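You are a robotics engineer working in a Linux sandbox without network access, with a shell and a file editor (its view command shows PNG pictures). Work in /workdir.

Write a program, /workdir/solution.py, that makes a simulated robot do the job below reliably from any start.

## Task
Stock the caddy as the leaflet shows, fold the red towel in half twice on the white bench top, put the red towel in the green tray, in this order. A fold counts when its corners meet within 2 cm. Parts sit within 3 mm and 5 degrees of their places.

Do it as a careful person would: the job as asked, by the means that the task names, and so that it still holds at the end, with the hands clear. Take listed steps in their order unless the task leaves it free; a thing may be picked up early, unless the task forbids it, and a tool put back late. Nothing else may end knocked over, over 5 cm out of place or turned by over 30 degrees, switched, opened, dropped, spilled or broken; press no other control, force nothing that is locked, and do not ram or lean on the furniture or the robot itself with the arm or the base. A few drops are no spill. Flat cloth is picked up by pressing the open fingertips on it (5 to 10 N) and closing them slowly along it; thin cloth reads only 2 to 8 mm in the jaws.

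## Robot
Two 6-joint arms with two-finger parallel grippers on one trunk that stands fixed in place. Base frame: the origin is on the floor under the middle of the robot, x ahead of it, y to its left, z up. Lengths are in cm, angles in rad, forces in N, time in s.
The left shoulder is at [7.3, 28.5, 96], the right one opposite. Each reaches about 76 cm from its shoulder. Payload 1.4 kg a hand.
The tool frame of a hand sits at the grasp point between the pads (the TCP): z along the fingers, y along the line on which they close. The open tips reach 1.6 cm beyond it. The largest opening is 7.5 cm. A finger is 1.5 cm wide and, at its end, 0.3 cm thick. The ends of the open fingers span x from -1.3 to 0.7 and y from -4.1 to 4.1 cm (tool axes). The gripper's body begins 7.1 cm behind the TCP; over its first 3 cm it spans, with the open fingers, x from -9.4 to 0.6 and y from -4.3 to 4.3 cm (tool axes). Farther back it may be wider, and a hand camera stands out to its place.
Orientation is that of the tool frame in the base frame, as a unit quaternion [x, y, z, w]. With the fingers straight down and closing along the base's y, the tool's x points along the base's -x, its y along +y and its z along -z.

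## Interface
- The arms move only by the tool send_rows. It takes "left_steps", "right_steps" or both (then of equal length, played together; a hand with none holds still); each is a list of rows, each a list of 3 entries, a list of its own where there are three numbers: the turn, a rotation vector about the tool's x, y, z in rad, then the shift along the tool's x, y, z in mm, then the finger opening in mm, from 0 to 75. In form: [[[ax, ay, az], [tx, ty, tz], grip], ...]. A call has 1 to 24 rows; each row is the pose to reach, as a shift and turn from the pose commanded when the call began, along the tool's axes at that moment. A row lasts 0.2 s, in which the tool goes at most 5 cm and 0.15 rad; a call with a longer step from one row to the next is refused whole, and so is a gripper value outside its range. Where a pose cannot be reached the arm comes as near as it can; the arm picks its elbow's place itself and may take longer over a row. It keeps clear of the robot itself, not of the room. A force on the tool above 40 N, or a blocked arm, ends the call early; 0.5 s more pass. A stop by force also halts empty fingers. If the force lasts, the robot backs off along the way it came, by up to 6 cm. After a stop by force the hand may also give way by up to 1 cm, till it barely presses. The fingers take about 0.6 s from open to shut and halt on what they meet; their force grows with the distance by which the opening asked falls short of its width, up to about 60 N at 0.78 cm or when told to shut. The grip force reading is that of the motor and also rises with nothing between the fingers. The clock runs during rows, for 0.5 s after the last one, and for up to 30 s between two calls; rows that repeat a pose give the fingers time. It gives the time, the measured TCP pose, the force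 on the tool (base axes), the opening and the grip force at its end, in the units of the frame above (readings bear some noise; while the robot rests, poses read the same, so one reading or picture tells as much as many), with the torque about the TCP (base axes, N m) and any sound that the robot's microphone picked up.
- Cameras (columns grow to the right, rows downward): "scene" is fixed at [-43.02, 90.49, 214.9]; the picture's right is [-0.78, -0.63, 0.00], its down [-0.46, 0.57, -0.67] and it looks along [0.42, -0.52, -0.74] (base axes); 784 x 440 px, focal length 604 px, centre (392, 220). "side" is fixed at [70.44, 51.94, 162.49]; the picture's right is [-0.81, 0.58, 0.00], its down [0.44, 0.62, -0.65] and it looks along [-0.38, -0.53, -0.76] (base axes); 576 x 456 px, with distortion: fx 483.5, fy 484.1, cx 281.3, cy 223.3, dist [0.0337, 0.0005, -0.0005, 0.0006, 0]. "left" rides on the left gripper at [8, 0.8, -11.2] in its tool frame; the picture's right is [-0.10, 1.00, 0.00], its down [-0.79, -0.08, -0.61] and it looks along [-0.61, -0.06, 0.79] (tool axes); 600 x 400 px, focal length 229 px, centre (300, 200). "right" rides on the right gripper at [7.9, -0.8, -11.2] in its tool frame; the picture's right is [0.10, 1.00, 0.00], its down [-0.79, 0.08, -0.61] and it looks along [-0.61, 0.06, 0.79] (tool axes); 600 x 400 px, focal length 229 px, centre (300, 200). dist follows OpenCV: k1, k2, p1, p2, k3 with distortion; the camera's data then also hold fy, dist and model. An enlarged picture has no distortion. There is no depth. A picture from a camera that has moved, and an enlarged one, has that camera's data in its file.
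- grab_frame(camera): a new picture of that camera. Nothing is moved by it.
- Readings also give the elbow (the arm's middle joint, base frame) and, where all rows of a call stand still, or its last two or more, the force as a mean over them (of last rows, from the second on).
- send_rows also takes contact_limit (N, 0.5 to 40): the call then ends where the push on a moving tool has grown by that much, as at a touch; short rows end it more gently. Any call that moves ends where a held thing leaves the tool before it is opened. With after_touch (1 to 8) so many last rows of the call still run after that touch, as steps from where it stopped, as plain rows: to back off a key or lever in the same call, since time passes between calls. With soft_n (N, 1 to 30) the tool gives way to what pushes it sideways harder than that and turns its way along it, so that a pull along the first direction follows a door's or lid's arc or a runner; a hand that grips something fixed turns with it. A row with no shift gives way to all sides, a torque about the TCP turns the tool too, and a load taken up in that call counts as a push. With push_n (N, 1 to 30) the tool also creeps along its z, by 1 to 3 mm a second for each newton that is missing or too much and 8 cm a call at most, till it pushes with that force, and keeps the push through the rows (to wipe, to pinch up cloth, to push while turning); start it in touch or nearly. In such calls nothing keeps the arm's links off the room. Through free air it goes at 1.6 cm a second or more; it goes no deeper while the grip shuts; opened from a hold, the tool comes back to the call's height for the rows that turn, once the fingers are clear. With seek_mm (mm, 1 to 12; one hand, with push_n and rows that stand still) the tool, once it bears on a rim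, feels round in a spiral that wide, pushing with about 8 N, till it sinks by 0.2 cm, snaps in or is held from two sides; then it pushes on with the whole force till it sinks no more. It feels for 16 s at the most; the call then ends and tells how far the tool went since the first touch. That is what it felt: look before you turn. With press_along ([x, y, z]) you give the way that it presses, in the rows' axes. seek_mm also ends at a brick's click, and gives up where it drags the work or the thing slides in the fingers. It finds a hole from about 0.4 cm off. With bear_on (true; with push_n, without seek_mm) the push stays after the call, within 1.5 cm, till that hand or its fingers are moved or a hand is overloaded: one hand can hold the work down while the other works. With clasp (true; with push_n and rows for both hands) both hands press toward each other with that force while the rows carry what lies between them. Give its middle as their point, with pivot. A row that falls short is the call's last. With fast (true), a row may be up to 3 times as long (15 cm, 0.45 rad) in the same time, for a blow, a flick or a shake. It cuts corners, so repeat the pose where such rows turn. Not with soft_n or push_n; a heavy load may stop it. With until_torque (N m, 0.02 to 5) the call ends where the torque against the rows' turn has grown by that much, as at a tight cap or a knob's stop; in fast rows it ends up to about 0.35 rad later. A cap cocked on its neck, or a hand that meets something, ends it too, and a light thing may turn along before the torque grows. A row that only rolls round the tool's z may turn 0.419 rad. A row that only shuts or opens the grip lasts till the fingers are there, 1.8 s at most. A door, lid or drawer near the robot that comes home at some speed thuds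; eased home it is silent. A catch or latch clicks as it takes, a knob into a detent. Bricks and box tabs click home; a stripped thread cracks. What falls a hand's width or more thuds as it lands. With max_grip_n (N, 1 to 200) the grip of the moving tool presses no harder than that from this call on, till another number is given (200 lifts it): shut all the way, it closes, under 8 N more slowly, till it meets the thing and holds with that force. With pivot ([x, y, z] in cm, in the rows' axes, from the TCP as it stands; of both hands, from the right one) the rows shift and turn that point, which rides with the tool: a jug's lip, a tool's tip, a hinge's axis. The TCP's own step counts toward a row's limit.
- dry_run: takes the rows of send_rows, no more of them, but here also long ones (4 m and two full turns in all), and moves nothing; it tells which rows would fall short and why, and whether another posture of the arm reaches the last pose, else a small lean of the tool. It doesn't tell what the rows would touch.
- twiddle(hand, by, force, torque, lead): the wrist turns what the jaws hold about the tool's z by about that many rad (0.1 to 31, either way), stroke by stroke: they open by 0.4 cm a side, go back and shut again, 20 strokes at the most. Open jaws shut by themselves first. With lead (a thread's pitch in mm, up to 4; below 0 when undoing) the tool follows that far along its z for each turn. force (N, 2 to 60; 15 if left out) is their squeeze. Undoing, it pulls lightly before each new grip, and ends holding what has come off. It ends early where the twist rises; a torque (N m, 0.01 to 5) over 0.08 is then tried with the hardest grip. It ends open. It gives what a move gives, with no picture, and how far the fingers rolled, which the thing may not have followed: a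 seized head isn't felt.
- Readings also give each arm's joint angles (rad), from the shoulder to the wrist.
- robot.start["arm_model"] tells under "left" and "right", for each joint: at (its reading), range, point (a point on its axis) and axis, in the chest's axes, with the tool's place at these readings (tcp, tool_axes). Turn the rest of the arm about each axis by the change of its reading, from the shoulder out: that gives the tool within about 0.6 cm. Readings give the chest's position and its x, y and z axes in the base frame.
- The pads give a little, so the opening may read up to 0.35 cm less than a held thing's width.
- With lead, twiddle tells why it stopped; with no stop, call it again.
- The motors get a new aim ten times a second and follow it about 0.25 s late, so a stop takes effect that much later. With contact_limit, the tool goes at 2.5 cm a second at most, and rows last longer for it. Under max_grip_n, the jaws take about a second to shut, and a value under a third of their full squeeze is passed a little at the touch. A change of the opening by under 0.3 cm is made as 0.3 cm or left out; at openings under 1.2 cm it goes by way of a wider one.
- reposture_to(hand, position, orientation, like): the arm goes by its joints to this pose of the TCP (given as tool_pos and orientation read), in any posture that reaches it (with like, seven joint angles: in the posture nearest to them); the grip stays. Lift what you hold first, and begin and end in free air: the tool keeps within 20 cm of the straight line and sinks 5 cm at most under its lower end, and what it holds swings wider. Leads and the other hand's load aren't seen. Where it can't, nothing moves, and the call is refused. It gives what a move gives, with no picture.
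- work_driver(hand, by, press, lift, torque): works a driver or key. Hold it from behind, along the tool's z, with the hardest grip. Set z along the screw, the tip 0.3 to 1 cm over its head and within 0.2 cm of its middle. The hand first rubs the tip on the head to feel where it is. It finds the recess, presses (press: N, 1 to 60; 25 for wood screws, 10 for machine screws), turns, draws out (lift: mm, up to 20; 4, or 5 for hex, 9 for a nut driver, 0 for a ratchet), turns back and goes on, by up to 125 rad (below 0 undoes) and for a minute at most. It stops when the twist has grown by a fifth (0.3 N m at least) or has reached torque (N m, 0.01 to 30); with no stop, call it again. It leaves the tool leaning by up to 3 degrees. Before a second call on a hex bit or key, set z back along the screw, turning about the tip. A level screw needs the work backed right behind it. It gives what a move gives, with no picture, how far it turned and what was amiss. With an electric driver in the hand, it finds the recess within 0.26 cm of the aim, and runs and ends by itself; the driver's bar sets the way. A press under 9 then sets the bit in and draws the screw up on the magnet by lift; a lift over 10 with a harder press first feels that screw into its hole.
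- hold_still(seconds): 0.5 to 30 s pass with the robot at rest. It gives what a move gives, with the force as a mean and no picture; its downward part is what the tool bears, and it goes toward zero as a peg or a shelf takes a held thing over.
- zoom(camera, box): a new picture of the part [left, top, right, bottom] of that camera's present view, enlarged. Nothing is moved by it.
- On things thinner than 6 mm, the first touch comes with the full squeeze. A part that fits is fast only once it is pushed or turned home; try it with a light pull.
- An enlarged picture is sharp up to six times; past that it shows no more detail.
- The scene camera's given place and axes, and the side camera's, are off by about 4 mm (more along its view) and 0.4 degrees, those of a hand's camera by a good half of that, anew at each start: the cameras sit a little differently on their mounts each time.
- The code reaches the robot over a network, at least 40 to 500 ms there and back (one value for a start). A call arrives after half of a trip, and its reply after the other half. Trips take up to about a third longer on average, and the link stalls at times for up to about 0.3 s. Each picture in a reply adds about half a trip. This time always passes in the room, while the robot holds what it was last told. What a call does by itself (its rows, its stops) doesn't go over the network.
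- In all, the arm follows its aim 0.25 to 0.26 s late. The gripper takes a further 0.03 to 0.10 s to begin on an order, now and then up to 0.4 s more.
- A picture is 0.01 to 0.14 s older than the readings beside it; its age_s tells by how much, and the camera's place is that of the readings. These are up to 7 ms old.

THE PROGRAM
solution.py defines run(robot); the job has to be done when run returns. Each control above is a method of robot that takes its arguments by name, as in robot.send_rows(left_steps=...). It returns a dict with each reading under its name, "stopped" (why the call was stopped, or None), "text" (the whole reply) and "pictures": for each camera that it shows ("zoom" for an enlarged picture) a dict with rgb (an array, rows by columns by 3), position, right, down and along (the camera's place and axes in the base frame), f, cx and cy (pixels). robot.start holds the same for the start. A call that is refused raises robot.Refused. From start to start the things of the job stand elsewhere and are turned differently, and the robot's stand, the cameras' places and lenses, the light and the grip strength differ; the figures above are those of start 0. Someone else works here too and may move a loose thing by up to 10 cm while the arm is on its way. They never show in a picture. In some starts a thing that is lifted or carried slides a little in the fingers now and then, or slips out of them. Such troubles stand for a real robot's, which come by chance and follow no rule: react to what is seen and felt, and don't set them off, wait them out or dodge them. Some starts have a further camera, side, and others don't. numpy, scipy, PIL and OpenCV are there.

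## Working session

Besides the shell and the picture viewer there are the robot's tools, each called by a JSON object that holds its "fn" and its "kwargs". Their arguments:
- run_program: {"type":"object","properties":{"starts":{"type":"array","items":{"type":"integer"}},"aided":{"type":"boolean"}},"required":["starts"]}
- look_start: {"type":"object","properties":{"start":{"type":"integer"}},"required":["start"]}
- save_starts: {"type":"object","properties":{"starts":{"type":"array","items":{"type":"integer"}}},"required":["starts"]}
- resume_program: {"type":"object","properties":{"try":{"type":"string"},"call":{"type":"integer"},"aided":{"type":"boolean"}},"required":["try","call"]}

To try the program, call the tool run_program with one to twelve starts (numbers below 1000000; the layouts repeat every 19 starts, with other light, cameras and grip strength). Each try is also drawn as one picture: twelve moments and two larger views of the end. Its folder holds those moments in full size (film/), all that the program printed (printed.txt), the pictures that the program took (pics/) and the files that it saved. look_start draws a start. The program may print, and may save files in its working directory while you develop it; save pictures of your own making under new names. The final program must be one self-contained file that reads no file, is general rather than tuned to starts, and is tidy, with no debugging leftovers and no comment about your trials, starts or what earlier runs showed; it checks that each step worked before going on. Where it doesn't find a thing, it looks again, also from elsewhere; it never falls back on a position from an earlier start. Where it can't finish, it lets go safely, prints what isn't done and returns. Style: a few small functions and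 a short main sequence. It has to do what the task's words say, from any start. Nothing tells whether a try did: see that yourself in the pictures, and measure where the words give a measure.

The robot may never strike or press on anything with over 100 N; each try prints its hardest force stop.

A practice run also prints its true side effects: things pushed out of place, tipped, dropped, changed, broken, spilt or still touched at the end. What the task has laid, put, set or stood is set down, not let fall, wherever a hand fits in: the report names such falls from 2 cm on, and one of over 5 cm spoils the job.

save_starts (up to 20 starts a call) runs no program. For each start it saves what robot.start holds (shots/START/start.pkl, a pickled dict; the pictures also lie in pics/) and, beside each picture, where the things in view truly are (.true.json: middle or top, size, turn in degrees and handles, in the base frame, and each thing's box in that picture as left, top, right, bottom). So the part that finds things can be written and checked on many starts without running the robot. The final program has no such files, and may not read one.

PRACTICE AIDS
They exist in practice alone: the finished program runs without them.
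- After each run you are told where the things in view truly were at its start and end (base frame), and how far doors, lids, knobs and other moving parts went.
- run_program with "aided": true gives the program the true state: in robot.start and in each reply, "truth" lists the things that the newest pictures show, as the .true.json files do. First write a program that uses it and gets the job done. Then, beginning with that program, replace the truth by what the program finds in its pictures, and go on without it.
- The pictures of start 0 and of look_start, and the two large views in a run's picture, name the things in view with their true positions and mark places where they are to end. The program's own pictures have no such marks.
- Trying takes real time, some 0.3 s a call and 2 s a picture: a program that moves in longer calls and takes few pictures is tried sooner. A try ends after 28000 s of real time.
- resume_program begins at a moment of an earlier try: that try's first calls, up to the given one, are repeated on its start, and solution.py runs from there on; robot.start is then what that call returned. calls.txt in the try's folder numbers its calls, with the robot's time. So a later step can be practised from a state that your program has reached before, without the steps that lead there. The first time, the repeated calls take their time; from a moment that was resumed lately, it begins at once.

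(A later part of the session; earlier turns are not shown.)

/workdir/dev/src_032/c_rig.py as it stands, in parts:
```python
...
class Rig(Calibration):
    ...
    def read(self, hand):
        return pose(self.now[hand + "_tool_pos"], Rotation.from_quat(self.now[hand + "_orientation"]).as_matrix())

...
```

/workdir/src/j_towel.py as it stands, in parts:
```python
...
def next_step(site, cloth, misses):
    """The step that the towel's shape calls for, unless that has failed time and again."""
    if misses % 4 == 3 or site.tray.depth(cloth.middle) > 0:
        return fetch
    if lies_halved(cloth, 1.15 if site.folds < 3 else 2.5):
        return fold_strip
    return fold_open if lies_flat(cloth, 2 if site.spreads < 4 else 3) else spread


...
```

```bash
cd /workdir; sed -i 's/lies_halved(cloth, 1.15 if/lies_halved(cloth, 1.1 if/' src/j_towel.py; dev/build.sh; diff dev/solution_032.py solution.py; python3 -m pyflakes solution.py 2>/dev/null | head; cp solution.py dev/solution_041.py; cp -r src dev/src_041
```

```text
1853 solution.py
1337a1338,1342
>     def end_widths(self):
>         """How wide its first and its last 4 cm are."""
>         along, across = self.outline @ ray(self.yaw), self.outline @ ray(self.yaw + 90)
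>         return np.ptp(across[along < along.min() + 4]), np.ptp(across[along > along.max() - 4])
> 
1561c1566
<         self.spreads, self.tried = 0, None
---
>         self.folds, self.spreads, self.tried = 0, 0, None
1658a1664,1669
> def lies_halved(cloth, slack):
>     """Whether the towel lies folded once, across. Uneven halves would make it longer, or wider at an end."""
>     even = cloth.size[1] < LONG + slack and max(cloth.end_widths()) < SHORT / 2 + slack
>     return even and cloth.measures((LONG, SHORT / 2), 2.5) and abs(cloth.yaw) > 65
> 
> 
1677a1689
>     site.folds, site.spreads = site.folds + 1, 0
1725c1737
<     if cloth.measures((LONG, SHORT / 2), 2.5) and abs(cloth.yaw) > 65:
---
>     if lies_halved(cloth, 1.1 if site.folds < 3 else 2.5):
1731c1743
<     """Go on step by step until the towel lies folded twice. Returns it as seen then."""
---
>     """Go on step by step until the towel lies folded twice; an uneven fold is opened again. Returns it as seen then."""
1733c1745
<     for _ in range(24):
---
>     for _ in range(32):
1735c1747
<         if cloth.measures((LONG / 2, SHORT / 2), 3) and abs(cloth.yaw) > 65:
---
>         if cloth.measures((LONG / 2, SHORT / 2), 2.1 if site.folds < 3 else 3) and abs(cloth.yaw) > 65:
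```

{"fn": "run_program", "kwargs": {"starts": [247,248,249,250,251,252,253,254,255,256,257,258]}}

```text
start 247: the program ran to its end; ended at 571 s after 394 calls; force stops 0; side effects: none; picture: runs/041_start247/film.png
truly, at the start (base frame, cm): signal horn middle [30.0, -32.8, 80.2], turned 179.0 degrees; sun lotion bottle middle [25.6, -50.3, 80.0], turned -160.0 degrees; sting spray can middle [26.9, -41.4, 79.4], turned -7.0 degrees; lesson wax block middle [27.7, -61.5, 76.7], turned -65.0 degrees; lesson wax block middle [34.0, -41.8, 76.7], turned 98.0 degrees; face zinc stick middle [46.4, -61.5, 77.5], turned 45.0 degrees; face zinc stick middle [42.3, -55.6, 77.5], turned -101.0 degrees; face zinc stick middle [32.7, -23.3, 77.5], turned 30.0 degrees; face zinc stick middle [28.1, -11.9, 77.5], turned -30.0 degrees; red towel middle [45.8, -2.7, 75.9], its own corners [[34.5, 2.8, 74.3], [49.3, 1.8, 74.3], [60.0, -5.6, 77.5], [35.0, -15.9, 74.3]], 35% lying open; white bench top top [56.6, -3.0, 74.0], turned -90.0 degrees; green tray top [39.6, 33.0, 74.4], turned -90.0 degrees; green tray middle [39.6, 33.0, 76.0], turned -90.0 degrees; lesson caddy middle [48.1, -40.5, 75.5], turned -90.0 degrees
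truly, at the end (base frame, cm): signal horn middle [54.1, -33.4, 81.0], turned -110.0 degrees; sun lotion bottle middle [54.1, -40.4, 80.8], turned -129.0 degrees; sting spray can middle [54.2, -47.4, 80.2], turned 44.0 degrees; lesson wax block middle [48.0, -35.4, 77.5], turned -90.0 degrees; lesson wax block middle [47.9, -45.5, 77.5], turned 90.0 degrees; face zinc stick middle [42.2, -32.3, 78.3], turned 132.0 degrees; face zinc stick middle [42.2, -37.9, 78.3], turned -140.0 degrees; face zinc stick middle [42.1, -43.3, 78.3], turned -49.0 degrees; face zinc stick middle [42.2, -48.6, 78.3], turned -99.0 degrees; red towel middle [39.4, 33.7, 75.6], its own corners [[30.7, 40.9, 74.7], [29.7, 41.7, 75.3], [30.1, 41.7, 76.2], [30.9, 41.7, 76.7]], 26% lying open; white bench top top [56.6, -3.0, 74.0], turned -90.0 degrees; green tray top [39.6, 33.0, 74.4], turned -90.0 degrees; green tray middle [39.6, 33.0, 76.0], turned -90.0 degrees; lesson caddy middle [48.1, -40.5, 75.5], turned -90.0 degrees
Done: the caddy is stocked and the towel lies folded in the tray.

start 248: the program ran to its end; ended at 621 s after 466 calls; force stops 0; side effects: none; picture: runs/041_start248/film.png
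truly, at the start (base frame, cm): signal horn middle [31.9, -45.5, 80.2], turned -39.0 degrees; sun lotion bottle middle [21.0, -13.1, 80.0], turned 42.0 degrees; sting spray can middle [34.0, -18.1, 79.4], turned -81.0 degrees; lesson wax block middle [27.1, -26.3, 76.7], turned 146.0 degrees; lesson wax block middle [41.7, -40.7, 76.7], turned 179.0 degrees; face zinc stick middle [33.5, -11.1, 77.5], turned -97.0 degrees; face zinc stick middle [28.3, -39.0, 77.5], turned -172.0 degrees; face zinc stick middle [27.7, -13.0, 77.5], turned -64.0 degrees; face zinc stick middle [35.7, -31.1, 77.5], turned -92.0 degrees; red towel middle [42.1, 13.9, 75.9], its own corners [[30.0, 15.1, 74.3], [43.8, 19.6, 74.3], [55.7, 18.1, 77.5], [38.6, -2.9, 74.3]], 35% lying open; white bench top top [56.6, 12.0, 74.0], turned -90.0 degrees; green tray top [39.6, 48.0, 74.4], turned -90.0 degrees; lesson caddy middle [48.1, -25.5, 75.5], turned -90.0 degrees
truly, at the end (base frame, cm): signal horn middle [54.0, -18.4, 81.0], turned 51.0 degrees; sun lotion bottle middle [54.2, -25.5, 80.8], turned 42.0 degrees; sting spray can middle [54.2, -32.5, 80.2], turned -101.0 degrees; lesson wax block middle [48.0, -20.6, 77.5], turned 90.0 degrees; lesson wax block middle [47.9, -30.6, 77.5], turned 90.0 degrees; face zinc stick middle [42.2, -17.3, 78.3], turned -86.0 degrees; face zinc stick middle [42.2, -22.7, 78.3], turned -62.0 degrees; face zinc stick middle [42.2, -28.2, 78.3], turned -74.0 degrees; face zinc stick middle [42.2, -33.5, 78.3], turned -102.0 degrees; red towel middle [39.6, 49.1, 75.6], its own corners [[30.6, 55.9, 74.7], [29.9, 56.8, 75.4], [29.9, 56.5, 76.1], [30.9, 57.0, 76.5]], 26% lying open; white bench top top [56.6, 12.0, 74.0], turned -90.0 degrees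; green tray top [39.6, 48.0, 74.4], turned -90.0 degrees; green tray middle [39.6, 48.0, 76.0], turned -90.0 degrees; lesson caddy middle [48.1, -25.5, 75.5], turned -90.0 degrees
Done: the caddy is stocked and the towel lies folded in the tray.

start 249: the program ran to its end; ended at 773 s after 449 calls; force stops 0; side effects: none; picture: runs/041_start249/film.png
truly, at the start (base frame, cm): signal horn middle [48.0, -41.0, 80.2], turned -2.0 degrees; sun lotion bottle middle [49.1, -34.8, 80.0], turned -102.0 degrees; sting spray can middle [47.1, -13.6, 79.4], turned 85.0 degrees; lesson wax block middle [39.2, -48.1, 76.7], turned -73.0 degrees; lesson wax block middle [39.2, -31.9, 76.7], turned -6.0 degrees; face zinc stick middle [62.1, -49.0, 77.5], turned -98.0 degrees; face zinc stick middle [55.6, -39.8, 77.5], turned -78.0 degrees; face zinc stick middle [45.9, -5.2, 77.5], turned 143.0 degrees; face zinc stick middle [49.4, -23.3, 77.5], turned 12.0 degrees; red towel middle [55.2, 14.5, 75.9], its own corners [[46.8, 23.9, 74.3], [59.9, 18.4, 74.3], [68.4, 6.9, 76.8], [41.1, 3.7, 74.3]], 37% lying open; white bench top top [71.6, 12.0, 74.0], turned -90.0 degrees; green tray top [54.6, 48.0, 74.4], turned -90.0 degrees
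truly, at the end (base frame, cm): signal horn middle [69.1, -18.4, 81.0], turned -12.0 degrees; sun lotion bottle middle [69.2, -25.4, 80.8], turned -63.0 degrees; sting spray can middle [69.2, -32.6, 80.2], turned 64.0 degrees; lesson wax block middle [63.0, -20.4, 77.5], turned 90.0 degrees; lesson wax block middle [63.0, -30.4, 77.5], turned -90.0 degrees; face zinc stick middle [57.1, -17.5, 78.3], turned -19.0 degrees; face zinc stick middle [57.1, -22.7, 78.3], turned -18.0 degrees; face zinc stick middle [57.1, -28.2, 78.3], turned 163.0 degrees; face zinc stick middle [57.1, -33.6, 78.3], turned 1.0 degrees; red towel middle [52.3, 48.8, 75.6], its own corners [[44.3, 55.5, 74.7], [42.2, 56.1, 75.2], [41.9, 56.3, 75.9], [42.9, 56.4, 76.6]], 26% lying open; white bench top top [71.6, 12.0, 74.0], turned -90.0 degrees; green tray top [54.6, 48.0, 74.4], turned -90.0 degrees; green tray middle [54.6, 48.0, 76.0], turned -90.0 degrees
Done: the caddy is stocked and the towel lies folded in the tray.

start 250: the program ran to its end; ended at 560 s after 413 calls; force stops 0; side effects: none; picture: runs/041_start250/film.png
truly, at the start (base frame, cm): signal horn middle [55.0, -50.5, 80.2], turned 82.0 degrees; sun lotion bottle middle [29.5, -40.5, 80.0], turned -66.0 degrees; sting spray can middle [45.0, -17.4, 79.4], turned 161.0 degrees; lesson wax block middle [36.3, -56.0, 76.7], turned -13.0 degrees; lesson wax block middle [47.0, -56.2, 76.7], turned 26.0 degrees; face zinc stick middle [32.8, -22.7, 77.5], turned 66.0 degrees; face zinc stick middle [37.0, -50.9, 77.5], turned 178.0 degrees; face zinc stick middle [39.1, -26.4, 77.5], turned -71.0 degrees; face zinc stick middle [38.3, -15.5, 77.5], turned -157.0 degrees; red towel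 middle [41.6, 6.2, 75.9], its own corners [[29.4, 6.6, 74.3], [43.1, 11.7, 74.4], [54.7, 11.3, 77.2], [39.2, -10.8, 74.3]], 35% lying open; white bench top top [61.6, 2.0, 74.0], turned -90.0 degrees; green tray top [44.6, 38.0, 74.4], turned -90.0 degrees
truly, at the end (base frame, cm): signal horn middle [59.1, -28.4, 81.0], turned 41.0 degrees; sun lotion bottle middle [59.2, -35.4, 80.8], turned -56.0 degrees; sting spray can middle [59.2, -42.4, 80.2], turned 131.0 degrees; lesson wax block middle [52.8, -30.4, 77.5], turned -90.0 degrees; lesson wax block middle [53.0, -40.4, 77.5], turned -90.0 degrees; face zinc stick middle [47.1, -27.3, 78.3], turned 95.0 degrees; face zinc stick middle [47.2, -32.8, 78.3], turned -102.0 degrees; face zinc stick middle [47.2, -38.2, 78.3], turned -151.0 degrees; face zinc stick middle [47.2, -43.5, 78.3], turned 164.0 degrees; red towel middle [43.9, 38.9, 75.6], its own corners [[34.9, 45.0, 74.7], [33.3, 45.9, 75.2], [33.8, 46.3, 76.0], [34.6, 46.5, 76.5]], 27% lying open; white bench top top [61.6, 2.0, 74.0], turned -90.0 degrees; green tray top [44.6, 38.0, 74.4], turned -90.0 degrees; green tray middle [44.6, 38.0, 76.0], turned -90.0 degrees; lesson caddy middle [53.1, -35.5, 75.5], turned -90.0 degrees
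Done: the caddy is stocked and the towel lies folded in the tray.

start 251: the program ran to its end; ended at 552 s after 396 calls; force stops 0; side effects: none; picture: runs/041_start251/film.png
truly, at the start (base frame, cm): signal horn middle [37.5, -29.0, 80.2], turned -42.0 degrees; sun lotion bottle middle [36.4, -40.8, 80.0], turned -85.0 degrees; sting spray can middle [29.6, -12.5, 79.4], turned 164.0 degrees; lesson wax block middle [28.7, -48.3, 76.7], turned -90.0 degrees; lesson wax block middle [37.2, -52.1, 76.7], turned -45.0 degrees; face zinc stick middle [29.3, -36.3, 77.5], turned -22.0 degrees; face zinc stick middle [34.3, -62.0, 77.5], turned -163.0 degrees; face zinc stick middle [34.5, -21.0, 77.5], turned 174.0 degrees; face zinc stick middle [30.7, -29.6, 77.5], turned 35.0 degrees; red towel middle [44.9, 2.6, 76.0], its own corners [[33.6, 6.7, 74.3], [48.0, 7.5, 74.3], [59.5, 2.5, 76.8], [36.6, -12.5, 74.3]], 35% lying open; white bench top top [61.6, 2.0, 74.0], turned -90.0 degrees; green tray top [44.6, 38.0, 74.4], turned -90.0 degrees; lesson caddy middle [53.1, -35.5, 75.5], turned -90.0 degrees
truly, at the end (base frame, cm): signal horn middle [59.2, -28.6, 81.0], turned -102.0 degrees; sun lotion bottle middle [59.2, -35.4, 80.8], turned -74.0 degrees; sting spray can middle [59.2, -42.5, 80.2], turned 114.0 degrees; lesson wax block middle [52.9, -30.5, 77.5], turned -90.0 degrees; lesson wax block middle [53.0, -40.4, 77.5], turned -90.0 degrees; face zinc stick middle [47.2, -27.3, 78.3], turned 68.0 degrees; face zinc stick middle [47.2, -32.8, 78.3], turned -133.0 degrees; face zinc stick middle [47.2, -38.3, 78.3], turned 95.0 degrees; face zinc stick middle [47.2, -43.6, 78.3], turned 16.0 degrees; red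 towel middle [44.2, 39.0, 75.6], its own corners [[35.2, 45.2, 74.7], [34.0, 45.9, 75.4], [34.0, 46.1, 76.1], [35.2, 46.4, 76.4]], 26% lying open; white bench top top [61.6, 2.0, 74.0], turned -90.0 degrees; green tray top [44.6, 38.0, 74.4], turned -90.0 degrees; green tray middle [44.6, 38.0, 76.0], turned -90.0 degrees; lesson caddy middle [53.1, -35.5, 75.5], turned -90.0 degrees
Done: the caddy is stocked and the towel lies folded in the tray.

start 252: the program ran to its end; ended at 575 s after 406 calls; force stops 0; side effects: none; picture: runs/041_start252/film.png
truly, at the start (base frame, cm): signal horn middle [38.8, -37.9, 80.2], turned -164.0 degrees; sun lotion bottle middle [38.5, -25.8, 80.0], turned 5.0 degrees; sting spray can middle [44.7, -14.1, 79.4], turned 69.0 degrees; lesson wax block middle [30.8, -43.3, 76.7], turned 36.0 degrees; lesson wax block middle [35.2, -52.4, 76.7], turned 139.0 degrees; face zinc stick middle [49.7, -49.6, 77.5], turned -108.0 degrees; face zinc stick middle [33.3, -15.6, 77.5], turned -74.0 degrees; face zinc stick middle [27.7, -24.2, 77.5], turned 27.0 degrees; face zinc stick middle [32.7, -25.5, 77.5], turned 79.0 degrees; red towel middle [43.8, 1.0, 75.9], its own corners [[32.8, 6.3, 74.3], [47.3, 5.9, 74.3], [58.4, -0.3, 76.7], [34.2, -13.5, 74.3]], 35% lying open; white bench top top [61.6, 7.0, 74.0], turned -90.0 degrees; green tray top [44.6, 43.0, 74.4], turned -90.0 degrees; lesson caddy middle [53.1, -30.5, 75.5], turned -90.0 degrees
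truly, at the end (base frame, cm): signal horn middle [59.2, -23.6, 81.0], turned -94.0 degrees; sun lotion bottle middle [59.2, -30.5, 80.8], turned -7.0 degrees; sting spray can middle [59.2, -37.4, 80.2], turned 39.0 degrees; lesson wax block middle [52.9, -25.6, 77.5], turned -90.0 degrees; lesson wax block middle [53.0, -35.5, 77.5], turned 90.0 degrees; face zinc stick middle [47.2, -22.5, 78.3], turned -28.0 degrees; face zinc stick middle [47.2, -27.8, 78.3], turned -54.0 degrees; face zinc stick middle [47.1, -33.2, 78.3], turned 26.0 degrees; face zinc stick middle [47.2, -38.7, 78.3], turned 58.0 degrees; red towel middle [44.6, 44.1, 75.6], its own corners [[35.4, 50.7, 74.7], [34.9, 51.8, 75.4], [35.0, 51.6, 76.0], [35.7, 51.7, 76.5]], 26% lying open; white bench top top [61.6, 7.0, 74.0], turned -90.0 degrees; green tray top [44.6, 43.0, 74.4], turned -90.0 degrees; green tray middle [44.6, 43.0, 76.0], turned -90.0 degrees; lesson caddy middle [53.1, -30.5, 75.5], turned -90.0 degrees
Done: the caddy is stocked and the towel lies folded in the tray.

start 253: the program ran to its end; ended at 541 s after 408 calls; force stops 0; side effects: none; picture: runs/041_start253/film.png
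truly, at the start (base frame, cm): signal horn middle [52.7, -9.4, 80.2], turned 132.0 degrees; sun lotion bottle middle [33.6, -32.4, 80.0], turned -128.0 degrees; sting spray can middle [33.2, -19.5, 79.4], turned -104.0 degrees; lesson wax block middle [36.1, -45.8, 76.7], turned -162.0 degrees; lesson wax block middle [24.0, -39.0, 76.7], turned -158.0 degrees; face zinc stick middle [24.5, -21.3, 77.5], turned 66.0 degrees; face zinc stick middle [50.5, -49.9, 77.5], turned 69.0 degrees; face zinc stick middle [27.6, -53.3, 77.5], turned -46.0 degrees; face zinc stick middle [37.5, -13.0, 77.5], turned 162.0 degrees; red towel middle [42.2, 9.2, 76.0], its own corners [[30.9, 12.8, 74.3], [45.1, 14.2, 74.3], [56.7, 9.8, 76.4], [34.5, -5.5, 74.3]], 34% lying open; white bench top top [56.6, 7.0, 74.0], turned -90.0 degrees; green tray top [39.6, 43.0, 74.4], turned -90.0 degrees; lesson caddy middle [48.1, -30.5, 75.5], turned -90.0 degrees
truly, at the end (base frame, cm): signal horn middle [54.0, -23.5, 81.0], turned 170.0 degrees; sun lotion bottle middle [54.0, -30.4, 80.8], turned -128.0 degrees; sting spray can middle [54.2, -37.5, 80.2], turned -134.0 degrees; lesson wax block middle [47.9, -25.6, 77.5], turned 90.0 degrees; lesson wax block middle [47.9, -35.5, 77.5], turned 90.0 degrees; face zinc stick middle [42.2, -22.3, 78.3], turned 56.0 degrees; face zinc stick middle [42.1, -27.8, 78.3], turned 138.0 degrees; face zinc stick middle [42.1, -33.1, 78.3], turned 54.0 degrees; face zinc stick middle [42.2, -38.7, 78.3], turned 122.0 degrees; red towel middle [39.2, 43.9, 75.6], its own corners [[29.7, 50.4, 74.7], [29.0, 51.2, 75.5], [29.2, 51.2, 76.1], [30.6, 51.4, 76.6]], 26% lying open; white bench top top [56.6, 7.0, 74.0], turned -90.0 degrees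; green tray top [39.6, 43.0, 74.4], turned -90.0 degrees; green tray middle [39.6, 43.0, 76.0], turned -90.0 degrees; lesson caddy middle [48.1, -30.5, 75.5], turned -90.0 degrees
Done: the caddy is stocked and the towel lies folded in the tray.

start 254: the program ran to its end; ended at 682 s after 434 calls; force stops 0; side effects: none; picture: runs/041_start254/film.png
truly, at the start (base frame, cm): signal horn middle [27.5, -32.1, 80.2], turned -81.0 degrees; sun lotion bottle middle [25.0, -56.0, 80.0], turned 168.0 degrees; sting spray can middle [32.9, -12.6, 79.4], turned 54.0 degrees; lesson wax block middle [43.5, -47.1, 76.7], turned 180.0 degrees; lesson wax block middle [29.0, -45.0, 76.7], turned -90.0 degrees; face zinc stick middle [38.2, -56.7, 77.5], turned -64.0 degrees; face zinc stick middle [42.7, -10.5, 77.5], turned 8.0 degrees; face zinc stick middle [32.9, -36.6, 77.5], turned -6.0 degrees; face zinc stick middle [34.0, -31.4, 77.5], turned -72.0 degrees; red towel middle [37.6, 8.1, 75.9], its own corners [[25.4, 10.2, 74.3], [39.4, 13.6, 74.3], [51.8, 11.1, 76.9], [32.7, -7.9, 74.3]], 35% lying open; white bench top top [56.6, 7.0, 74.0], turned -90.0 degrees; green tray top [39.6, 43.0, 74.4], turned -90.0 degrees; lesson caddy middle [48.1, -30.5, 75.5], turned -90.0 degrees
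truly, at the end (base frame, cm): signal horn middle [54.1, -23.5, 81.0], turned -61.0 degrees; sun lotion bottle middle [54.2, -30.6, 80.8], turned -100.0 degrees; sting spray can middle [54.2, -37.5, 80.2], turned 17.0 degrees; lesson wax block middle [47.9, -25.5, 77.5], turned 90.0 degrees; lesson wax block middle [47.8, -35.5, 77.5], turned -90.0 degrees; face zinc stick middle [42.2, -22.3, 78.3], turned 76.0 degrees; face zinc stick middle [42.2, -27.8, 78.3], turned 28.0 degrees; face zinc stick middle [42.2, -33.2, 78.3], turned 54.0 degrees; face zinc stick middle [42.2, -38.5, 78.3], turned -122.0 degrees; red towel middle [39.0, 44.0, 75.6], its own corners [[30.1, 51.2, 74.7], [29.3, 51.6, 75.4], [28.7, 51.2, 76.0], [30.2, 51.3, 76.5]], 26% lying open; white bench top top [56.6, 7.0, 74.0], turned -90.0 degrees; green tray top [39.6, 43.0, 74.4], turned -90.0 degrees; green tray middle [39.6, 43.0, 76.0], turned -90.0 degrees; lesson caddy middle [48.1, -30.5, 75.5], turned -90.0 degrees
Done: the caddy is stocked and the towel lies folded in the tray.

start 255: the program ran to its end; ended at 686 s after 398 calls; force stops 0; side effects: none; picture: runs/041_start255/film.png
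truly, at the start (base frame, cm): signal horn middle [29.0, -46.8, 80.2], turned -169.0 degrees; sun lotion bottle middle [36.5, -45.5, 80.0], turned 46.0 degrees; sting spray can middle [38.5, -36.2, 79.4], turned -96.0 degrees; lesson wax block middle [36.0, -61.1, 76.7], turned 97.0 degrees; lesson wax block middle [56.2, -54.5, 76.7], turned -160.0 degrees; face zinc stick middle [38.1, -23.6, 77.5], turned -130.0 degrees; face zinc stick middle [29.3, -53.4, 77.5], turned 11.0 degrees; face zinc stick middle [30.0, -27.1, 77.5], turned 126.0 degrees; face zinc stick middle [31.9, -14.2, 77.5], turned -94.0 degrees; red towel middle [50.1, -4.3, 75.9], its own corners [[38.0, -3.3, 74.3], [52.2, 0.7, 74.3], [64.5, -1.6, 76.3], [44.6, -19.4, 74.3]], 34% lying open; white bench top top [61.6, 2.0, 74.0], turned -90.0 degrees; green tray top [44.6, 38.0, 74.4], turned -90.0 degrees
truly, at the end (base frame, cm): signal horn middle [59.1, -28.4, 81.0], turned -59.0 degrees; sun lotion bottle middle [59.2, -35.6, 80.8], turned 66.0 degrees; sting spray can middle [59.2, -42.5, 80.2], turned -96.0 degrees; lesson wax block middle [52.9, -30.5, 77.5], turned -90.0 degrees; lesson wax block middle [53.0, -40.6, 77.5], turned 90.0 degrees; face zinc stick middle [47.1, -27.3, 78.3], turned -92.0 degrees; face zinc stick middle [47.2, -32.7, 78.3], turned 111.0 degrees; face zinc stick middle [47.1, -38.2, 78.3], turned 26.0 degrees; face zinc stick middle [47.2, -43.7, 78.3], turned -144.0 degrees; red towel middle [44.4, 39.3, 75.7], its own corners [[34.8, 44.7, 74.7], [34.2, 45.8, 75.3], [33.4, 45.8, 75.9], [34.5, 46.2, 76.6]], 26% lying open; white bench top top [61.6, 2.0, 74.0], turned -90.0 degrees; green tray top [44.6, 38.0, 74.4], turned -90.0 degrees; green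 tray middle [44.6, 38.0, 76.0], turned -90.0 degrees; lesson caddy middle [53.1, -35.5, 75.5], turned -90.0 degrees
Done: the caddy is stocked and the towel lies folded in the tray.

start 256: the program ran to its end; ended at 541 s after 326 calls; force stops 0; side effects: none; picture: runs/041_start256/film.png
truly, at the start (base frame, cm): signal horn middle [38.7, -54.1, 80.2], turned -73.0 degrees; sun lotion bottle middle [44.3, -31.6, 80.0], turned -82.0 degrees; sting spray can middle [50.0, -12.8, 79.4], turned 165.0 degrees; lesson wax block middle [41.9, -38.0, 76.7], turned 168.0 degrees; lesson wax block middle [31.9, -51.6, 76.7], turned 93.0 degrees; face zinc stick middle [36.2, -12.0, 77.5], turned -86.0 degrees; face zinc stick middle [34.7, -39.4, 77.5], turned 97.0 degrees; face zinc stick middle [35.2, -21.0, 77.5], turned -105.0 degrees; face zinc stick middle [44.3, -44.9, 77.5], turned 17.0 degrees; red towel middle [56.5, 1.9, 75.9], its own corners [[45.3, 7.5, 74.3], [59.9, 6.4, 74.3], [71.1, -0.8, 76.7], [46.1, -11.1, 74.9]], 34% lying open; white bench top top [66.6, 7.0, 74.0], turned -90.0 degrees; green tray top [49.6, 43.0, 74.4], turned -90.0 degrees
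truly, at the end (base frame, cm): signal horn middle [64.1, -23.4, 81.0], turned -82.0 degrees; sun lotion bottle middle [64.2, -30.4, 80.8], turned -81.0 degrees; sting spray can middle [64.2, -37.4, 80.2], turned 136.0 degrees; lesson wax block middle [41.9, -40.5, 75.1], turned 170.0 degrees; lesson wax block middle [58.0, -35.6, 77.5], turned 90.0 degrees; face zinc stick middle [36.2, -12.0, 77.5], turned -86.0 degrees; face zinc stick middle [34.7, -39.4, 77.5], turned 97.0 degrees; face zinc stick middle [35.2, -21.0, 77.5], turned -105.0 degrees; face zinc stick middle [44.3, -45.2, 77.5], turned 16.0 degrees; red towel middle [56.5, 1.9, 75.9], its own corners [[45.3, 7.5, 74.3], [59.9, 6.4, 74.3], [71.1, -0.8, 76.7], [45.9, -11.3, 74.3]], 34% lying open; white bench top top [66.6, 7.0, 74.0], turned -90.0 degrees; green tray top [49.6, 43.0, 74.4], turned -90.0 degrees; green tray middle [49.6, 43.0, 76.0], turned -90.0 degrees; lesson caddy middle [58.1, -30.5, 75.5], turned -90.0 degrees
Not done: stocking the caddy, putting the folded towel in the tray; the teal thing is not in its pocket.

start 257: the program ran to its end; ended at 637 s after 416 calls; force stops 0; side effects: none; picture: runs/041_start257/film.png
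truly, at the start (base frame, cm): signal horn middle [28.8, -60.0, 80.2], turned 28.0 degrees; sun lotion bottle middle [52.1, -59.4, 80.0], turned -19.0 degrees; sting spray can middle [50.1, -20.1, 79.4], turned 22.0 degrees; lesson wax block middle [38.3, -58.1, 76.7], turned 125.0 degrees; lesson wax block middle [40.2, -19.9, 76.7], turned -178.0 degrees; face zinc stick middle [39.7, -37.2, 77.5], turned -103.0 degrees; face zinc stick middle [30.4, -12.8, 77.5], turned 3.0 degrees; face zinc stick middle [37.6, -25.9, 77.5], turned 154.0 degrees; face zinc stick middle [29.7, -37.1, 77.5], turned -138.0 degrees; red towel middle [44.1, 6.2, 75.9], its own corners [[32.1, 8.4, 74.3], [46.2, 11.6, 74.3], [58.4, 8.9, 76.7], [38.8, -9.6, 74.3]], 34% lying open; white bench top top [61.6, 2.0, 74.0], turned -90.0 degrees; green tray top [44.6, 38.0, 74.4], turned -90.0 degrees; lesson caddy middle [53.1, -35.5, 75.5], turned -90.0 degrees
truly, at the end (base frame, cm): signal horn middle [59.0, -28.5, 81.0], turned 39.0 degrees; sun lotion bottle middle [59.2, -35.5, 80.8], turned -18.0 degrees; sting spray can middle [59.2, -42.4, 80.2], turned 2.0 degrees; lesson wax block middle [52.9, -30.5, 77.5], turned -90.0 degrees; lesson wax block middle [53.0, -40.6, 77.5], turned 90.0 degrees; face zinc stick middle [47.2, -27.3, 78.3], turned -43.0 degrees; face zinc stick middle [47.1, -32.7, 78.3], turned 13.0 degrees; face zinc stick middle [47.2, -38.1, 78.3], turned 74.0 degrees; face zinc stick middle [47.2, -43.5, 78.3], turned -127.0 degrees; red towel middle [44.8, 38.4, 75.6], its own corners [[35.9, 45.5, 74.7], [35.1, 46.4, 75.3], [34.5, 45.4, 75.9], [35.8, 45.7, 76.6]], 26% lying open; white bench top top [61.6, 2.0, 74.0], turned -90.0 degrees; green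 tray top [44.6, 38.0, 74.4], turned -90.0 degrees; green tray middle [44.6, 38.0, 76.0], turned -90.0 degrees; lesson caddy middle [53.1, -35.5, 75.5], turned -90.0 degrees
Done: the caddy is stocked and the towel lies folded in the tray.

start 258: the program ran to its end; ended at 573 s after 396 calls; force stops 0; side effects: none; picture: runs/041_start258/film.png
truly, at the start (base frame, cm): signal horn middle [51.3, -61.4, 80.2], turned 124.0 degrees; sun lotion bottle middle [44.9, -54.1, 80.0], turned -95.0 degrees; sting spray can middle [38.9, -37.5, 79.4], turned -65.0 degrees; lesson wax block middle [30.8, -56.2, 76.7], turned 23.0 degrees; lesson wax block middle [31.0, -40.0, 76.7], turned 87.0 degrees; face zinc stick middle [31.1, -29.6, 77.5], turned 55.0 degrees; face zinc stick middle [37.1, -17.5, 77.5], turned -105.0 degrees; face zinc stick middle [35.8, -45.1, 77.5], turned -19.0 degrees; face zinc stick middle [33.7, -10.9, 77.5], turned 12.0 degrees; red towel middle [45.1, 5.7, 75.9], its own corners [[33.2, 9.0, 74.3], [47.9, 10.5, 74.3], [59.9, 5.8, 76.2], [37.1, -9.3, 74.3]], 35% lying open; white bench top top [61.6, 2.0, 74.0], turned -90.0 degrees; green tray top [44.6, 38.0, 74.4], turned -90.0 degrees
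truly, at the end (base frame, cm): signal horn middle [59.0, -28.5, 81.0], turned 154.0 degrees; sun lotion bottle middle [59.2, -35.5, 80.8], turned -75.0 degrees; sting spray can middle [59.2, -42.4, 80.2], turned -65.0 degrees; lesson wax block middle [53.0, -30.6, 77.5], turned -90.0 degrees; lesson wax block middle [52.9, -40.6, 77.5], turned -90.0 degrees; face zinc stick middle [47.2, -27.5, 78.3], turned 104.0 degrees; face zinc stick middle [47.0, -32.9, 78.3], turned 175.0 degrees; face zinc stick middle [47.2, -38.3, 78.3], turned -60.0 degrees; face zinc stick middle [47.2, -43.6, 78.3], turned -38.0 degrees; red towel middle [43.9, 39.0, 75.6], its own corners [[35.6, 46.3, 74.7], [34.4, 47.1, 75.2], [34.3, 46.7, 76.0], [34.9, 46.7, 76.5]], 26% lying open; white bench top top [61.6, 2.0, 74.0], turned -90.0 degrees; green tray top [44.6, 38.0, 74.4], turned -90.0 degrees; green tray middle [44.6, 38.0, 76.0], turned -90.0 degrees; lesson caddy middle [53.1, -35.5, 75.5], turned -90.0 degrees
Done: the caddy is stocked and the towel lies folded in the tray.
```

```bash
cd /workdir/dev; cat > spr.py <<'E'
import numpy as np,sys,ast
D=ast.literal_eval(sys.stdin.read())
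for k,C in D.items():
    C=np.array(C);d=lambda i,j:np.linalg.norm(C[i]-C[j])
    print(k,'max %.2f'%max(d(i,j) for i in range(4) for j in range(i)),'01 %.1f 23 %.1f 03 %.1f 12 %.1f 02 %.1f 13 %.1f'%(d(0,1),d(2,3),d(0,3),d(1,2),d(0,2),d(1,3)),(C-C.mean(0)).round(1).tolist())
print(np.mean([np.array(C)-np.mean(C,0) for C in D.values()],0).round(2).tolist())
E
python3 spr.py <<'E'
{247:[[30.7,40.9],[29.7,41.7],[30.1,41.7],[30.9,41.7]],248:[[30.6,55.9],[29.9,56.8],[29.9,56.5],[30.9,57.0]],249:[[44.3,55.5],[42.2,56.1],[41.9,56.3],[42.9,56.4]],250:[[34.9,45.0],[33.3,45.9],[33.8,46.3],[34.6,46.5]],251:[[35.2,45.2],[34.0,45.9],[34.0,46.1],[35.2,46.4]],252:[[35.4,50.7],[34.9,51.8],[35.0,51.6],[35.7,51.7]],253:[[29.7,50.4],[29.0,51.2],[29.2,51.2],[30.6,51.4]],254:[[30.1,51.2],[29.3,51.6],[28.7,51.2],[30.2,51.3]],255:[[34.8,44.7],[34.2,45.8],[33.4,45.8],[34.5,46.2]],257:[[35.9,45.5],[35.1,46.4],[34.5,45.4],[35.8,45.7]],258:[[35.6,46.3],[34.4,47.1],[34.3,46.7],[34.9,46.7]]}
E
cat ../src/g_stock.py
```

```text
247 max 1.28 01 1.3 23 0.8 03 0.8 12 0.4 02 1.0 13 1.2 [[0.3, -0.6], [-0.7, 0.2], [-0.2, 0.2], [0.5, 0.2]]
248 max 1.14 01 1.1 23 1.1 03 1.1 12 0.3 02 0.9 13 1.0 [[0.3, -0.6], [-0.4, 0.2], [-0.4, -0.0], [0.6, 0.5]]
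249 max 2.53 01 2.2 23 1.0 03 1.7 12 0.4 02 2.5 13 0.8 [[1.5, -0.6], [-0.6, 0.0], [-0.9, 0.2], [0.1, 0.3]]
250 max 1.84 01 1.8 23 0.8 03 1.5 12 0.6 02 1.7 13 1.4 [[0.8, -0.9], [-0.9, -0.0], [-0.4, 0.4], [0.5, 0.6]]
251 max 1.50 01 1.4 23 1.2 03 1.2 12 0.2 02 1.5 13 1.3 [[0.6, -0.7], [-0.6, 0.0], [-0.6, 0.2], [0.6, 0.5]]
252 max 1.21 01 1.2 23 0.7 03 1.0 12 0.2 02 1.0 13 0.8 [[0.1, -0.8], [-0.4, 0.3], [-0.2, 0.1], [0.5, 0.2]]
253 max 1.61 01 1.1 23 1.4 03 1.3 12 0.2 02 0.9 13 1.6 [[0.1, -0.7], [-0.6, 0.1], [-0.4, 0.1], [1.0, 0.3]]
254 max 1.50 01 0.9 23 1.5 03 0.1 12 0.7 02 1.4 13 0.9 [[0.5, -0.1], [-0.3, 0.3], [-0.9, -0.1], [0.6, -0.0]]
255 max 1.78 01 1.3 23 1.2 03 1.5 12 0.8 02 1.8 13 0.5 [[0.6, -0.9], [-0.0, 0.2], [-0.8, 0.2], [0.3, 0.6]]
257 max 1.40 01 1.2 23 1.3 03 0.2 12 1.2 02 1.4 13 1.0 [[0.6, -0.2], [-0.2, 0.6], [-0.8, -0.4], [0.5, -0.0]]
258 max 1.44 01 1.4 23 0.6 03 0.8 12 0.4 02 1.4 13 0.6 [[0.8, -0.4], [-0.4, 0.4], [-0.5, 0.0], [0.1, 0.0]]
[[0.56, -0.6], [-0.46, 0.22], [-0.57, 0.09], [0.47, 0.29]]


# ---------------------------------------------------------------- stocking the caddy

ASIDES = (None, 0, 0.25, -0.25, None, 0)


class Held:
    """A thing in the right hand. Its pose in the tool's frame is followed by its label, should it slide or swing."""

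    def __init__(self, rig, name, at):
        self.rig, self.name, self.width, self.stood = rig, name, rig.width("right"), at
        T = inv(rig.at("right")) @ at
        axis, grip = T[:3, 2 if name in STACKS else 0], apply(T, UP * GRIP_HEIGHT[name])
        squared = unit(axis * ([1, 0, 1] if name in STACKS else [0, 1, 0]))
        self.pose = self.first = shifted(turned(T, np.cross(axis, squared), grip), (0, -grip[1], 0))
        if name in STACKS:
            self.before = rig.look("right", hull(name, self.at(), 1.0))
            radius, _, top, *_ = STACKS[name][0]
            facing = heading(apply(inv(self.at()), self.before.T[:3, 3]))
            z, angle = np.moveaxis(grid(np.arange(0.3, top, 0.1), facing + np.linspace(-55, 55, 24)), -1, 0)
            self.label = apply(self.first, np.dstack([radius * ray(angle), z]))

    def at(self):
        return self.rig.at("right") @ self.pose

    def pattern(self, view, slip, blur):
        uv = view.project(apply(view.T @ inv(self.rig.mounts["right"]) @ slip, self.label))
        patch = view.sample(view.tones, uv)
        fine = cv2.GaussianBlur(patch, (0, 0), blur) - cv2.GaussianBlur(patch, (0, 0), 3 * blur + 3)
        return unit((np.tanh(6 * fine) * view.clear(uv)[..., None]).ravel())

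    def slip(self, view):
        """How the label has moved in the tool's frame since the thing was gripped."""
        down = -self.first[:3, 2]
        ways = np.array([down, np.cross([0, 1, 0], down), [0, 1, 0]])
        before = {blur: self.pattern(self.before, np.eye(4), blur) for blur in (2.0, 0.8)}

        def moved(x):
            return pose(x[1:] @ ways, (0, x[0], 0))

        def cost(x, blur):
            return 0.02 * np.log1p(np.sum((x / [0.1, 0.6, 0.3, 0.1]) ** 2)) - before[blur] @ self.pattern(view, moved(x), blur)

        coarse = sorted(grid(np.arange(-0.45, 0.46, 0.05), np.arange(-0.6, 3, 0.2), [0], [0]).reshape(-1, 4), key=lambda x: cost(x, 2.0))
        simplex = np.r_[np.zeros((1, 4)), np.diag([0.03, 0.1, 0.1, 0.05])]
        best = min((optimize.minimize(cost, x, 0.8, "Nelder-Mead", options={"initial_simplex": x + simplex, "xatol": 0.004})
                    for x in [np.zeros(4)] + coarse[:5]), key=lambda result: result.fun)
        return moved(best.x * (best.fun < -0.4))

    def measure(self, view):
        """Find it in a picture; if the fingers are at another width, it has slid until its neck or cap caught."""
        guesses = [self.slip(view) @ self.first if self.name in STACKS else self.first]
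        if abs(self.rig.width("right") - self.width) > 0.25:
            guesses += [self.first @ pose((0, 0, -down)) for down in np.arange(1, 7, 0.4)]
        prior = np.diag(np.square([0.015, 0.025, 0.015, 0.25, 0.2, 0.25]))
        fits = [fit_outline(view, item_outline(self.name, guess), self.rig.at("right"), prior, 0.4) for guess in guesses]
        guess, (x, _, share) = max(zip(guesses, fits), key=lambda option: option[1][2])
        self.pose = pose(x[3:], x[:3]) @ guess if share > 0.35 else guesses[0]


def rests_near(view, name, T, span):
    """The pose of a thing if it rests within a span of this one, else None."""
    axis = np.arange(-span, span + 0.1, 0.4)
    fits = [fit_resting(view, name, T), search_item([view], name, middle_of(T)[:2] + grid(axis, axis).reshape(-1, 2), 3)]
    if fallen(T):
        fits += [fit_resting(view, name, lying(name, middle_of(T) + along * T[:3, 2], heading(T[:, 2]) + turn))
                 for along in np.arange(-3.5, 2.2, 0.7) for turn in (0, 180)]
    found, score = max(fits, key=lambda fit: fit[1])
    return found if score > 0.5 else None


def look_again(rig, name, T):
    """Where a thing is now, seen from a little farther off; None if it is not near its old pose."""
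    travel(rig, {"right": viewpoint("right", middle_of(T) - UP * MIDDLE, 0, 12, TRAVEL)})
    return rests_near(rig.look("right", hull(name, T, 6)), name, T, 4)


def come_over(rig, T):
    """Go over everything and down to a tool pose. Returns what stopped the hand."""
    return travel(rig, {"right": within_reach("right", raised(T, TRAVEL))}) or rig.move({"right": [T]})


def close_on(rig, name, grasp, top):
    """Come down past a thing's top and grip it. Tells whether the fingers hold it."""
    for z in (top + 2.2, grasp[2, 3] + 1, grasp[2, 3]):
        if rig.move({"right": [within_reach("right", raised(grasp, z))]}, 8):
            return False
    rig.grip(["right"], [0], max_grip_n=40)
    if abs(rig.width("right") - thickness(name)) > 0.5:
        rig.grip(["right"], [thickness(name) + 1.8])
    return rig.holds("right")


def take(rig, name, things):
    """Grip a thing where it stands. Returns it as held, or None if it was not there."""
    grasp = plan_grasp(rig, name, things)
    above = within_reach("right", raised(grasp, BENCH + height(name) + 3.5))
    rig.opening["right"] = thickness(name) + 1.8
    if come_over(rig, above):
        return None
    found = rests_near(rig.look("right", hull(name, things[name], 2.5)), name, things[name], 1.6)
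    if found is None:
        found = look_again(rig, name, things[name])
        if found is None or norm((found - things[name])[:2, 3]) > 1.6:
            return None
        rig.move({"right": [within_reach("right", raised(above, TRAVEL))]}, by_joints=True)
    turn = 0 if name in STACKS else (heading(found[:, 0]) - heading(things[name][:, 0]) + 90) % 180 - 90
    grasp = shifted(turned(grasp, UP * np.radians(turn), things[name][:3, 3]), (found - things[name])[:3, 3])
    things[name] = found
    return Held(rig, name, found) if close_on(rig, name, grasp, BENCH + height(name)) else None


def put_down(rig, name, T):
    """Set the held thing gently on the bench, at this tool pose."""
    travel(rig, {"right": within_reach("right", raised(T, TRAVEL))})
    for up, speed in ((3, 10), (1, 5), (-0.4, 3)):
        rig.move({"right": [within_reach("right", shifted(T, UP * up))]}, speed)
    rig.grip(["right"], [thickness(name) + more for more in (0.5, 1.3, 1.3)])


def stand_up(rig, name, things):
    """Take a round thing that has fallen over and stand it on the bench, or turn it so that this can be done next."""
    found = look_again(rig, name, things[name])
    if found is not None and fallen(found):
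        rig.opening["right"], top = thickness(name) + 1.3, BENCH + thickness(name)
        grasp, rest = plan_righting(rig, name, {**things, name: found}, rig.opening["right"])
        if not come_over(rig, within_reach("right", raised(grasp, top + 5))) and close_on(rig, name, grasp, top):
            put_down(rig, name, rest)


def sight(rig, held, filled):
    """Look past the held thing at the caddy and measure both. Tells whether the caddy is where it was."""
    near = apply(seat(rig, held.name, 0), grid([-6, 6], [-6, 6], [0]).reshape(-1, 3))
    for nudge in (0.1, 0.3):
        view = rig.look("right", np.r_[hull(held.name, held.at(), 0.5), near])
        free = view.free.copy()
        view.hide(hull(held.name, held.at(), 0.3))
        hide_stock(rig, view, filled)
        if rig.learn(view, nudge=nudge) > 0.5:
            view.free = free
            held.measure(view)
            return True
    return False


def over_pocket(rig, held, aim, z):
    """The tool pose, turned about as the aim is, that has the held thing's foot at a height over its pocket's rim."""
    at = seat(rig, held.name, z)
    step = 1 if held.name in STACKS else 180
    options = [at @ pose(turn=UP * np.radians(turn)) @ inv(held.pose) for turn in range(0, 360, step)]
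    T = max(options, key=lambda T: np.trace(T[:3, :3].T @ aim[:3, :3]))
    return within_reach("right", T, pivot=at[:3, 3])


def foot(rig, held):
    return apply(inv(seat(rig, held.name, 0)) @ held.at(), (0, 0, 0))


def lower_in(rig, held, aim):
    """Lower the held thing by steps, straight into its pocket."""
    for z in (1.5, 0.9, 0.4, -0.3, -0.7):
        if rig.move({"right": [over_pocket(rig, held, aim, z)]}, 5) or foot(rig, held)[2] < -0.7:
            break


def tip_in(rig, held, aim, aside, others):
    """Dip the thing's near edge into the pocket, draw it back against the pocket's wall and stand it up there."""
    upright, radius = over_pocket(rig, held, aim, 0), POCKETS[held.name][2] or SLOT[1]
    across = unit(upright[:3, 1] * [1, 1, 0])
    ahead = np.cross(across, UP)
    edge = seat(rig, held.name, 0)[:3, 3] - radius * ahead

    def at(tip, far, side, z):
        return shifted(turned(upright, -tip * across, edge), far * ahead + (aside + side) * across + z * UP)

    tip = min(0.55 / radius, 0.32)
    while tip > 0.1 and (clearance(rig, at(tip, 0, 0, -0.5), held.width, others) < 0 or not reachable("right", at(tip, 0.5, 0, 1.5))):
        tip -= 0.03
    if not any(rig.move({"right": [at(tip, 0.5, 0, z)]}, 5) for z in (1.5, 0.7, 0.1)):
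        slide = [at(tip, 0.5 - 1.3 * t, 0.3 * np.sin(4 * np.pi * t), -1.1) for t in np.linspace(0, 1, 13)]
        rig.send({"right": [rig.at("right")] + slide + [at(tip * t, -0.2 - 0.6 * t, 0, -1.3) for t in np.linspace(1, 0, 9)]})


def push_home(rig, held):
    """Push the held thing to the pocket's floor if its foot has entered. Tells whether it is there."""
    left = foot(rig, held)[2] + POCKET_DEPTH
    if left < POCKET_DEPTH - 0.5:
        rig.send({"right": [rig.read("right"), shifted(rig.read("right"), -UP * (left + 0.1))]})
    return foot(rig, held)[2] < 0.9 - POCKET_DEPTH


def approach(rig, held, aim, filled):
    """Bring the held thing close over its pocket. Tells whether the caddy is where it was."""
    if norm(foot(rig, held)[:2]) > 2 or angle_between(rig.at("right"), aim) > 30:
        pocket = seat(rig, held.name, 0)[:3, 3]
        turn = np.clip(heading(-aim[:, 0]) - bearing("right", pocket), -35, 35)
        travel(rig, {"right": viewpoint("right", pocket - [3, 0, 0], turn, 18, TRAVEL + 2)})
        if not rig.holds("right") or not sight(rig, held, filled):
            return False
        travel(rig, {"right": within_reach("right", raised(over_pocket(rig, held, aim, 0), TRAVEL))})
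    rig.move({"right": [over_pocket(rig, held, aim, 2.8)]}, 10)
    rig.move({"right": [over_pocket(rig, held, aim, 2.1)]}, 5)
    return rig.holds("right") and sight(rig, held, filled)


def put_in(rig, held, things, filled):
    """Carry the held thing to its pocket and set it in. Tells whether it went in."""
    name = held.name
    others = {other: T for other, T in things.items() if other != name}
    aim = None
    for aside in ASIDES:
        if aim is None:
            _, aim = best_pose(rig, name, seat(rig, name), inv(held.pose), thickness(name) + 0.8, others, 5)
        if aim is None or not rig.holds("right"):
            return False
        if not approach(rig, held, aim, filled):
            if rig.holds("right"):
                refind_caddy(rig, things, filled)
            aim = None
            continue
        if aside is None:
            lower_in(rig, held, aim)
        else:
            tip_in(rig, held, aim, aside, others)
        if push_home(rig, held):
            rig.grip(["right"], [thickness(name) + 1.0] * 2)
            return True
        rig.shift(["right"], [UP * 4], 8)
    return False


def refind_caddy(rig, things, filled):
    travel(rig, {"right": parked("right")})
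    find_caddy(rig, filled)
    for turn in (30, -20):
        travel(rig, {"right": viewpoint("right", rig.caddy()[:3, 3], turn, 20, 101)})
        learn_from_caddy(rig, "right", filled)
    things.update({name: seat(rig, name) for name in filled})


def is_seated(rig, name):
    """Rise from a pocket and see, from there or from beside it, whether its thing stands in it."""
    T, prior = seat(rig, name), np.diag(np.square([0.05, 0.05, 0.02, 0.3, 0.3, 0.5]))
    rise(rig, ["right"])
    for turn in (None, 30, -30):
        if turn:
            travel(rig, {"right": viewpoint("right", T[:3, 3], turn, 20, TRAVEL + 2)})
        x, _, share = fit_outline(rig.look("right", hull(name, T, 2.0)), item_outline(name), T, prior, 0.5)
        if share > 0.35 and norm(x[3:]) < 0.8 and norm(x[:2]) < 0.12:
            return True
    return False


def stock(rig, name, things, filled):
    """One try at taking a thing to its pocket. Tells whether it now stands there."""
    if fallen(things[name]):
        stand_up(rig, name, things)
        return False
    held = take(rig, name, things)
    if held is None:
        return False
    try:
        return put_in(rig, held, things, filled) and is_seated(rig, name)
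    finally:
        if rig.holds("right"):
            put_down(rig, name, held.stood @ inv(held.pose))


def stock_caddy(rig):
    things, filled = survey(rig, list(POCKETS)), []
    for name in POCKETS:
        for _ in range(7):
            if name in things and stock(rig, name, things, filled):
                break
            rise(rig, ["right"])
            rig.opening["right"] = 7.5
            things = {**survey(rig, [other for other in POCKETS if other not in filled]),
                      **{other: things[other] for other in filled}}
        else:
            raise Failed(f"the {name} thing is not in its pocket")
        things[name] = seat(rig, name)
        filled.append(name)
```

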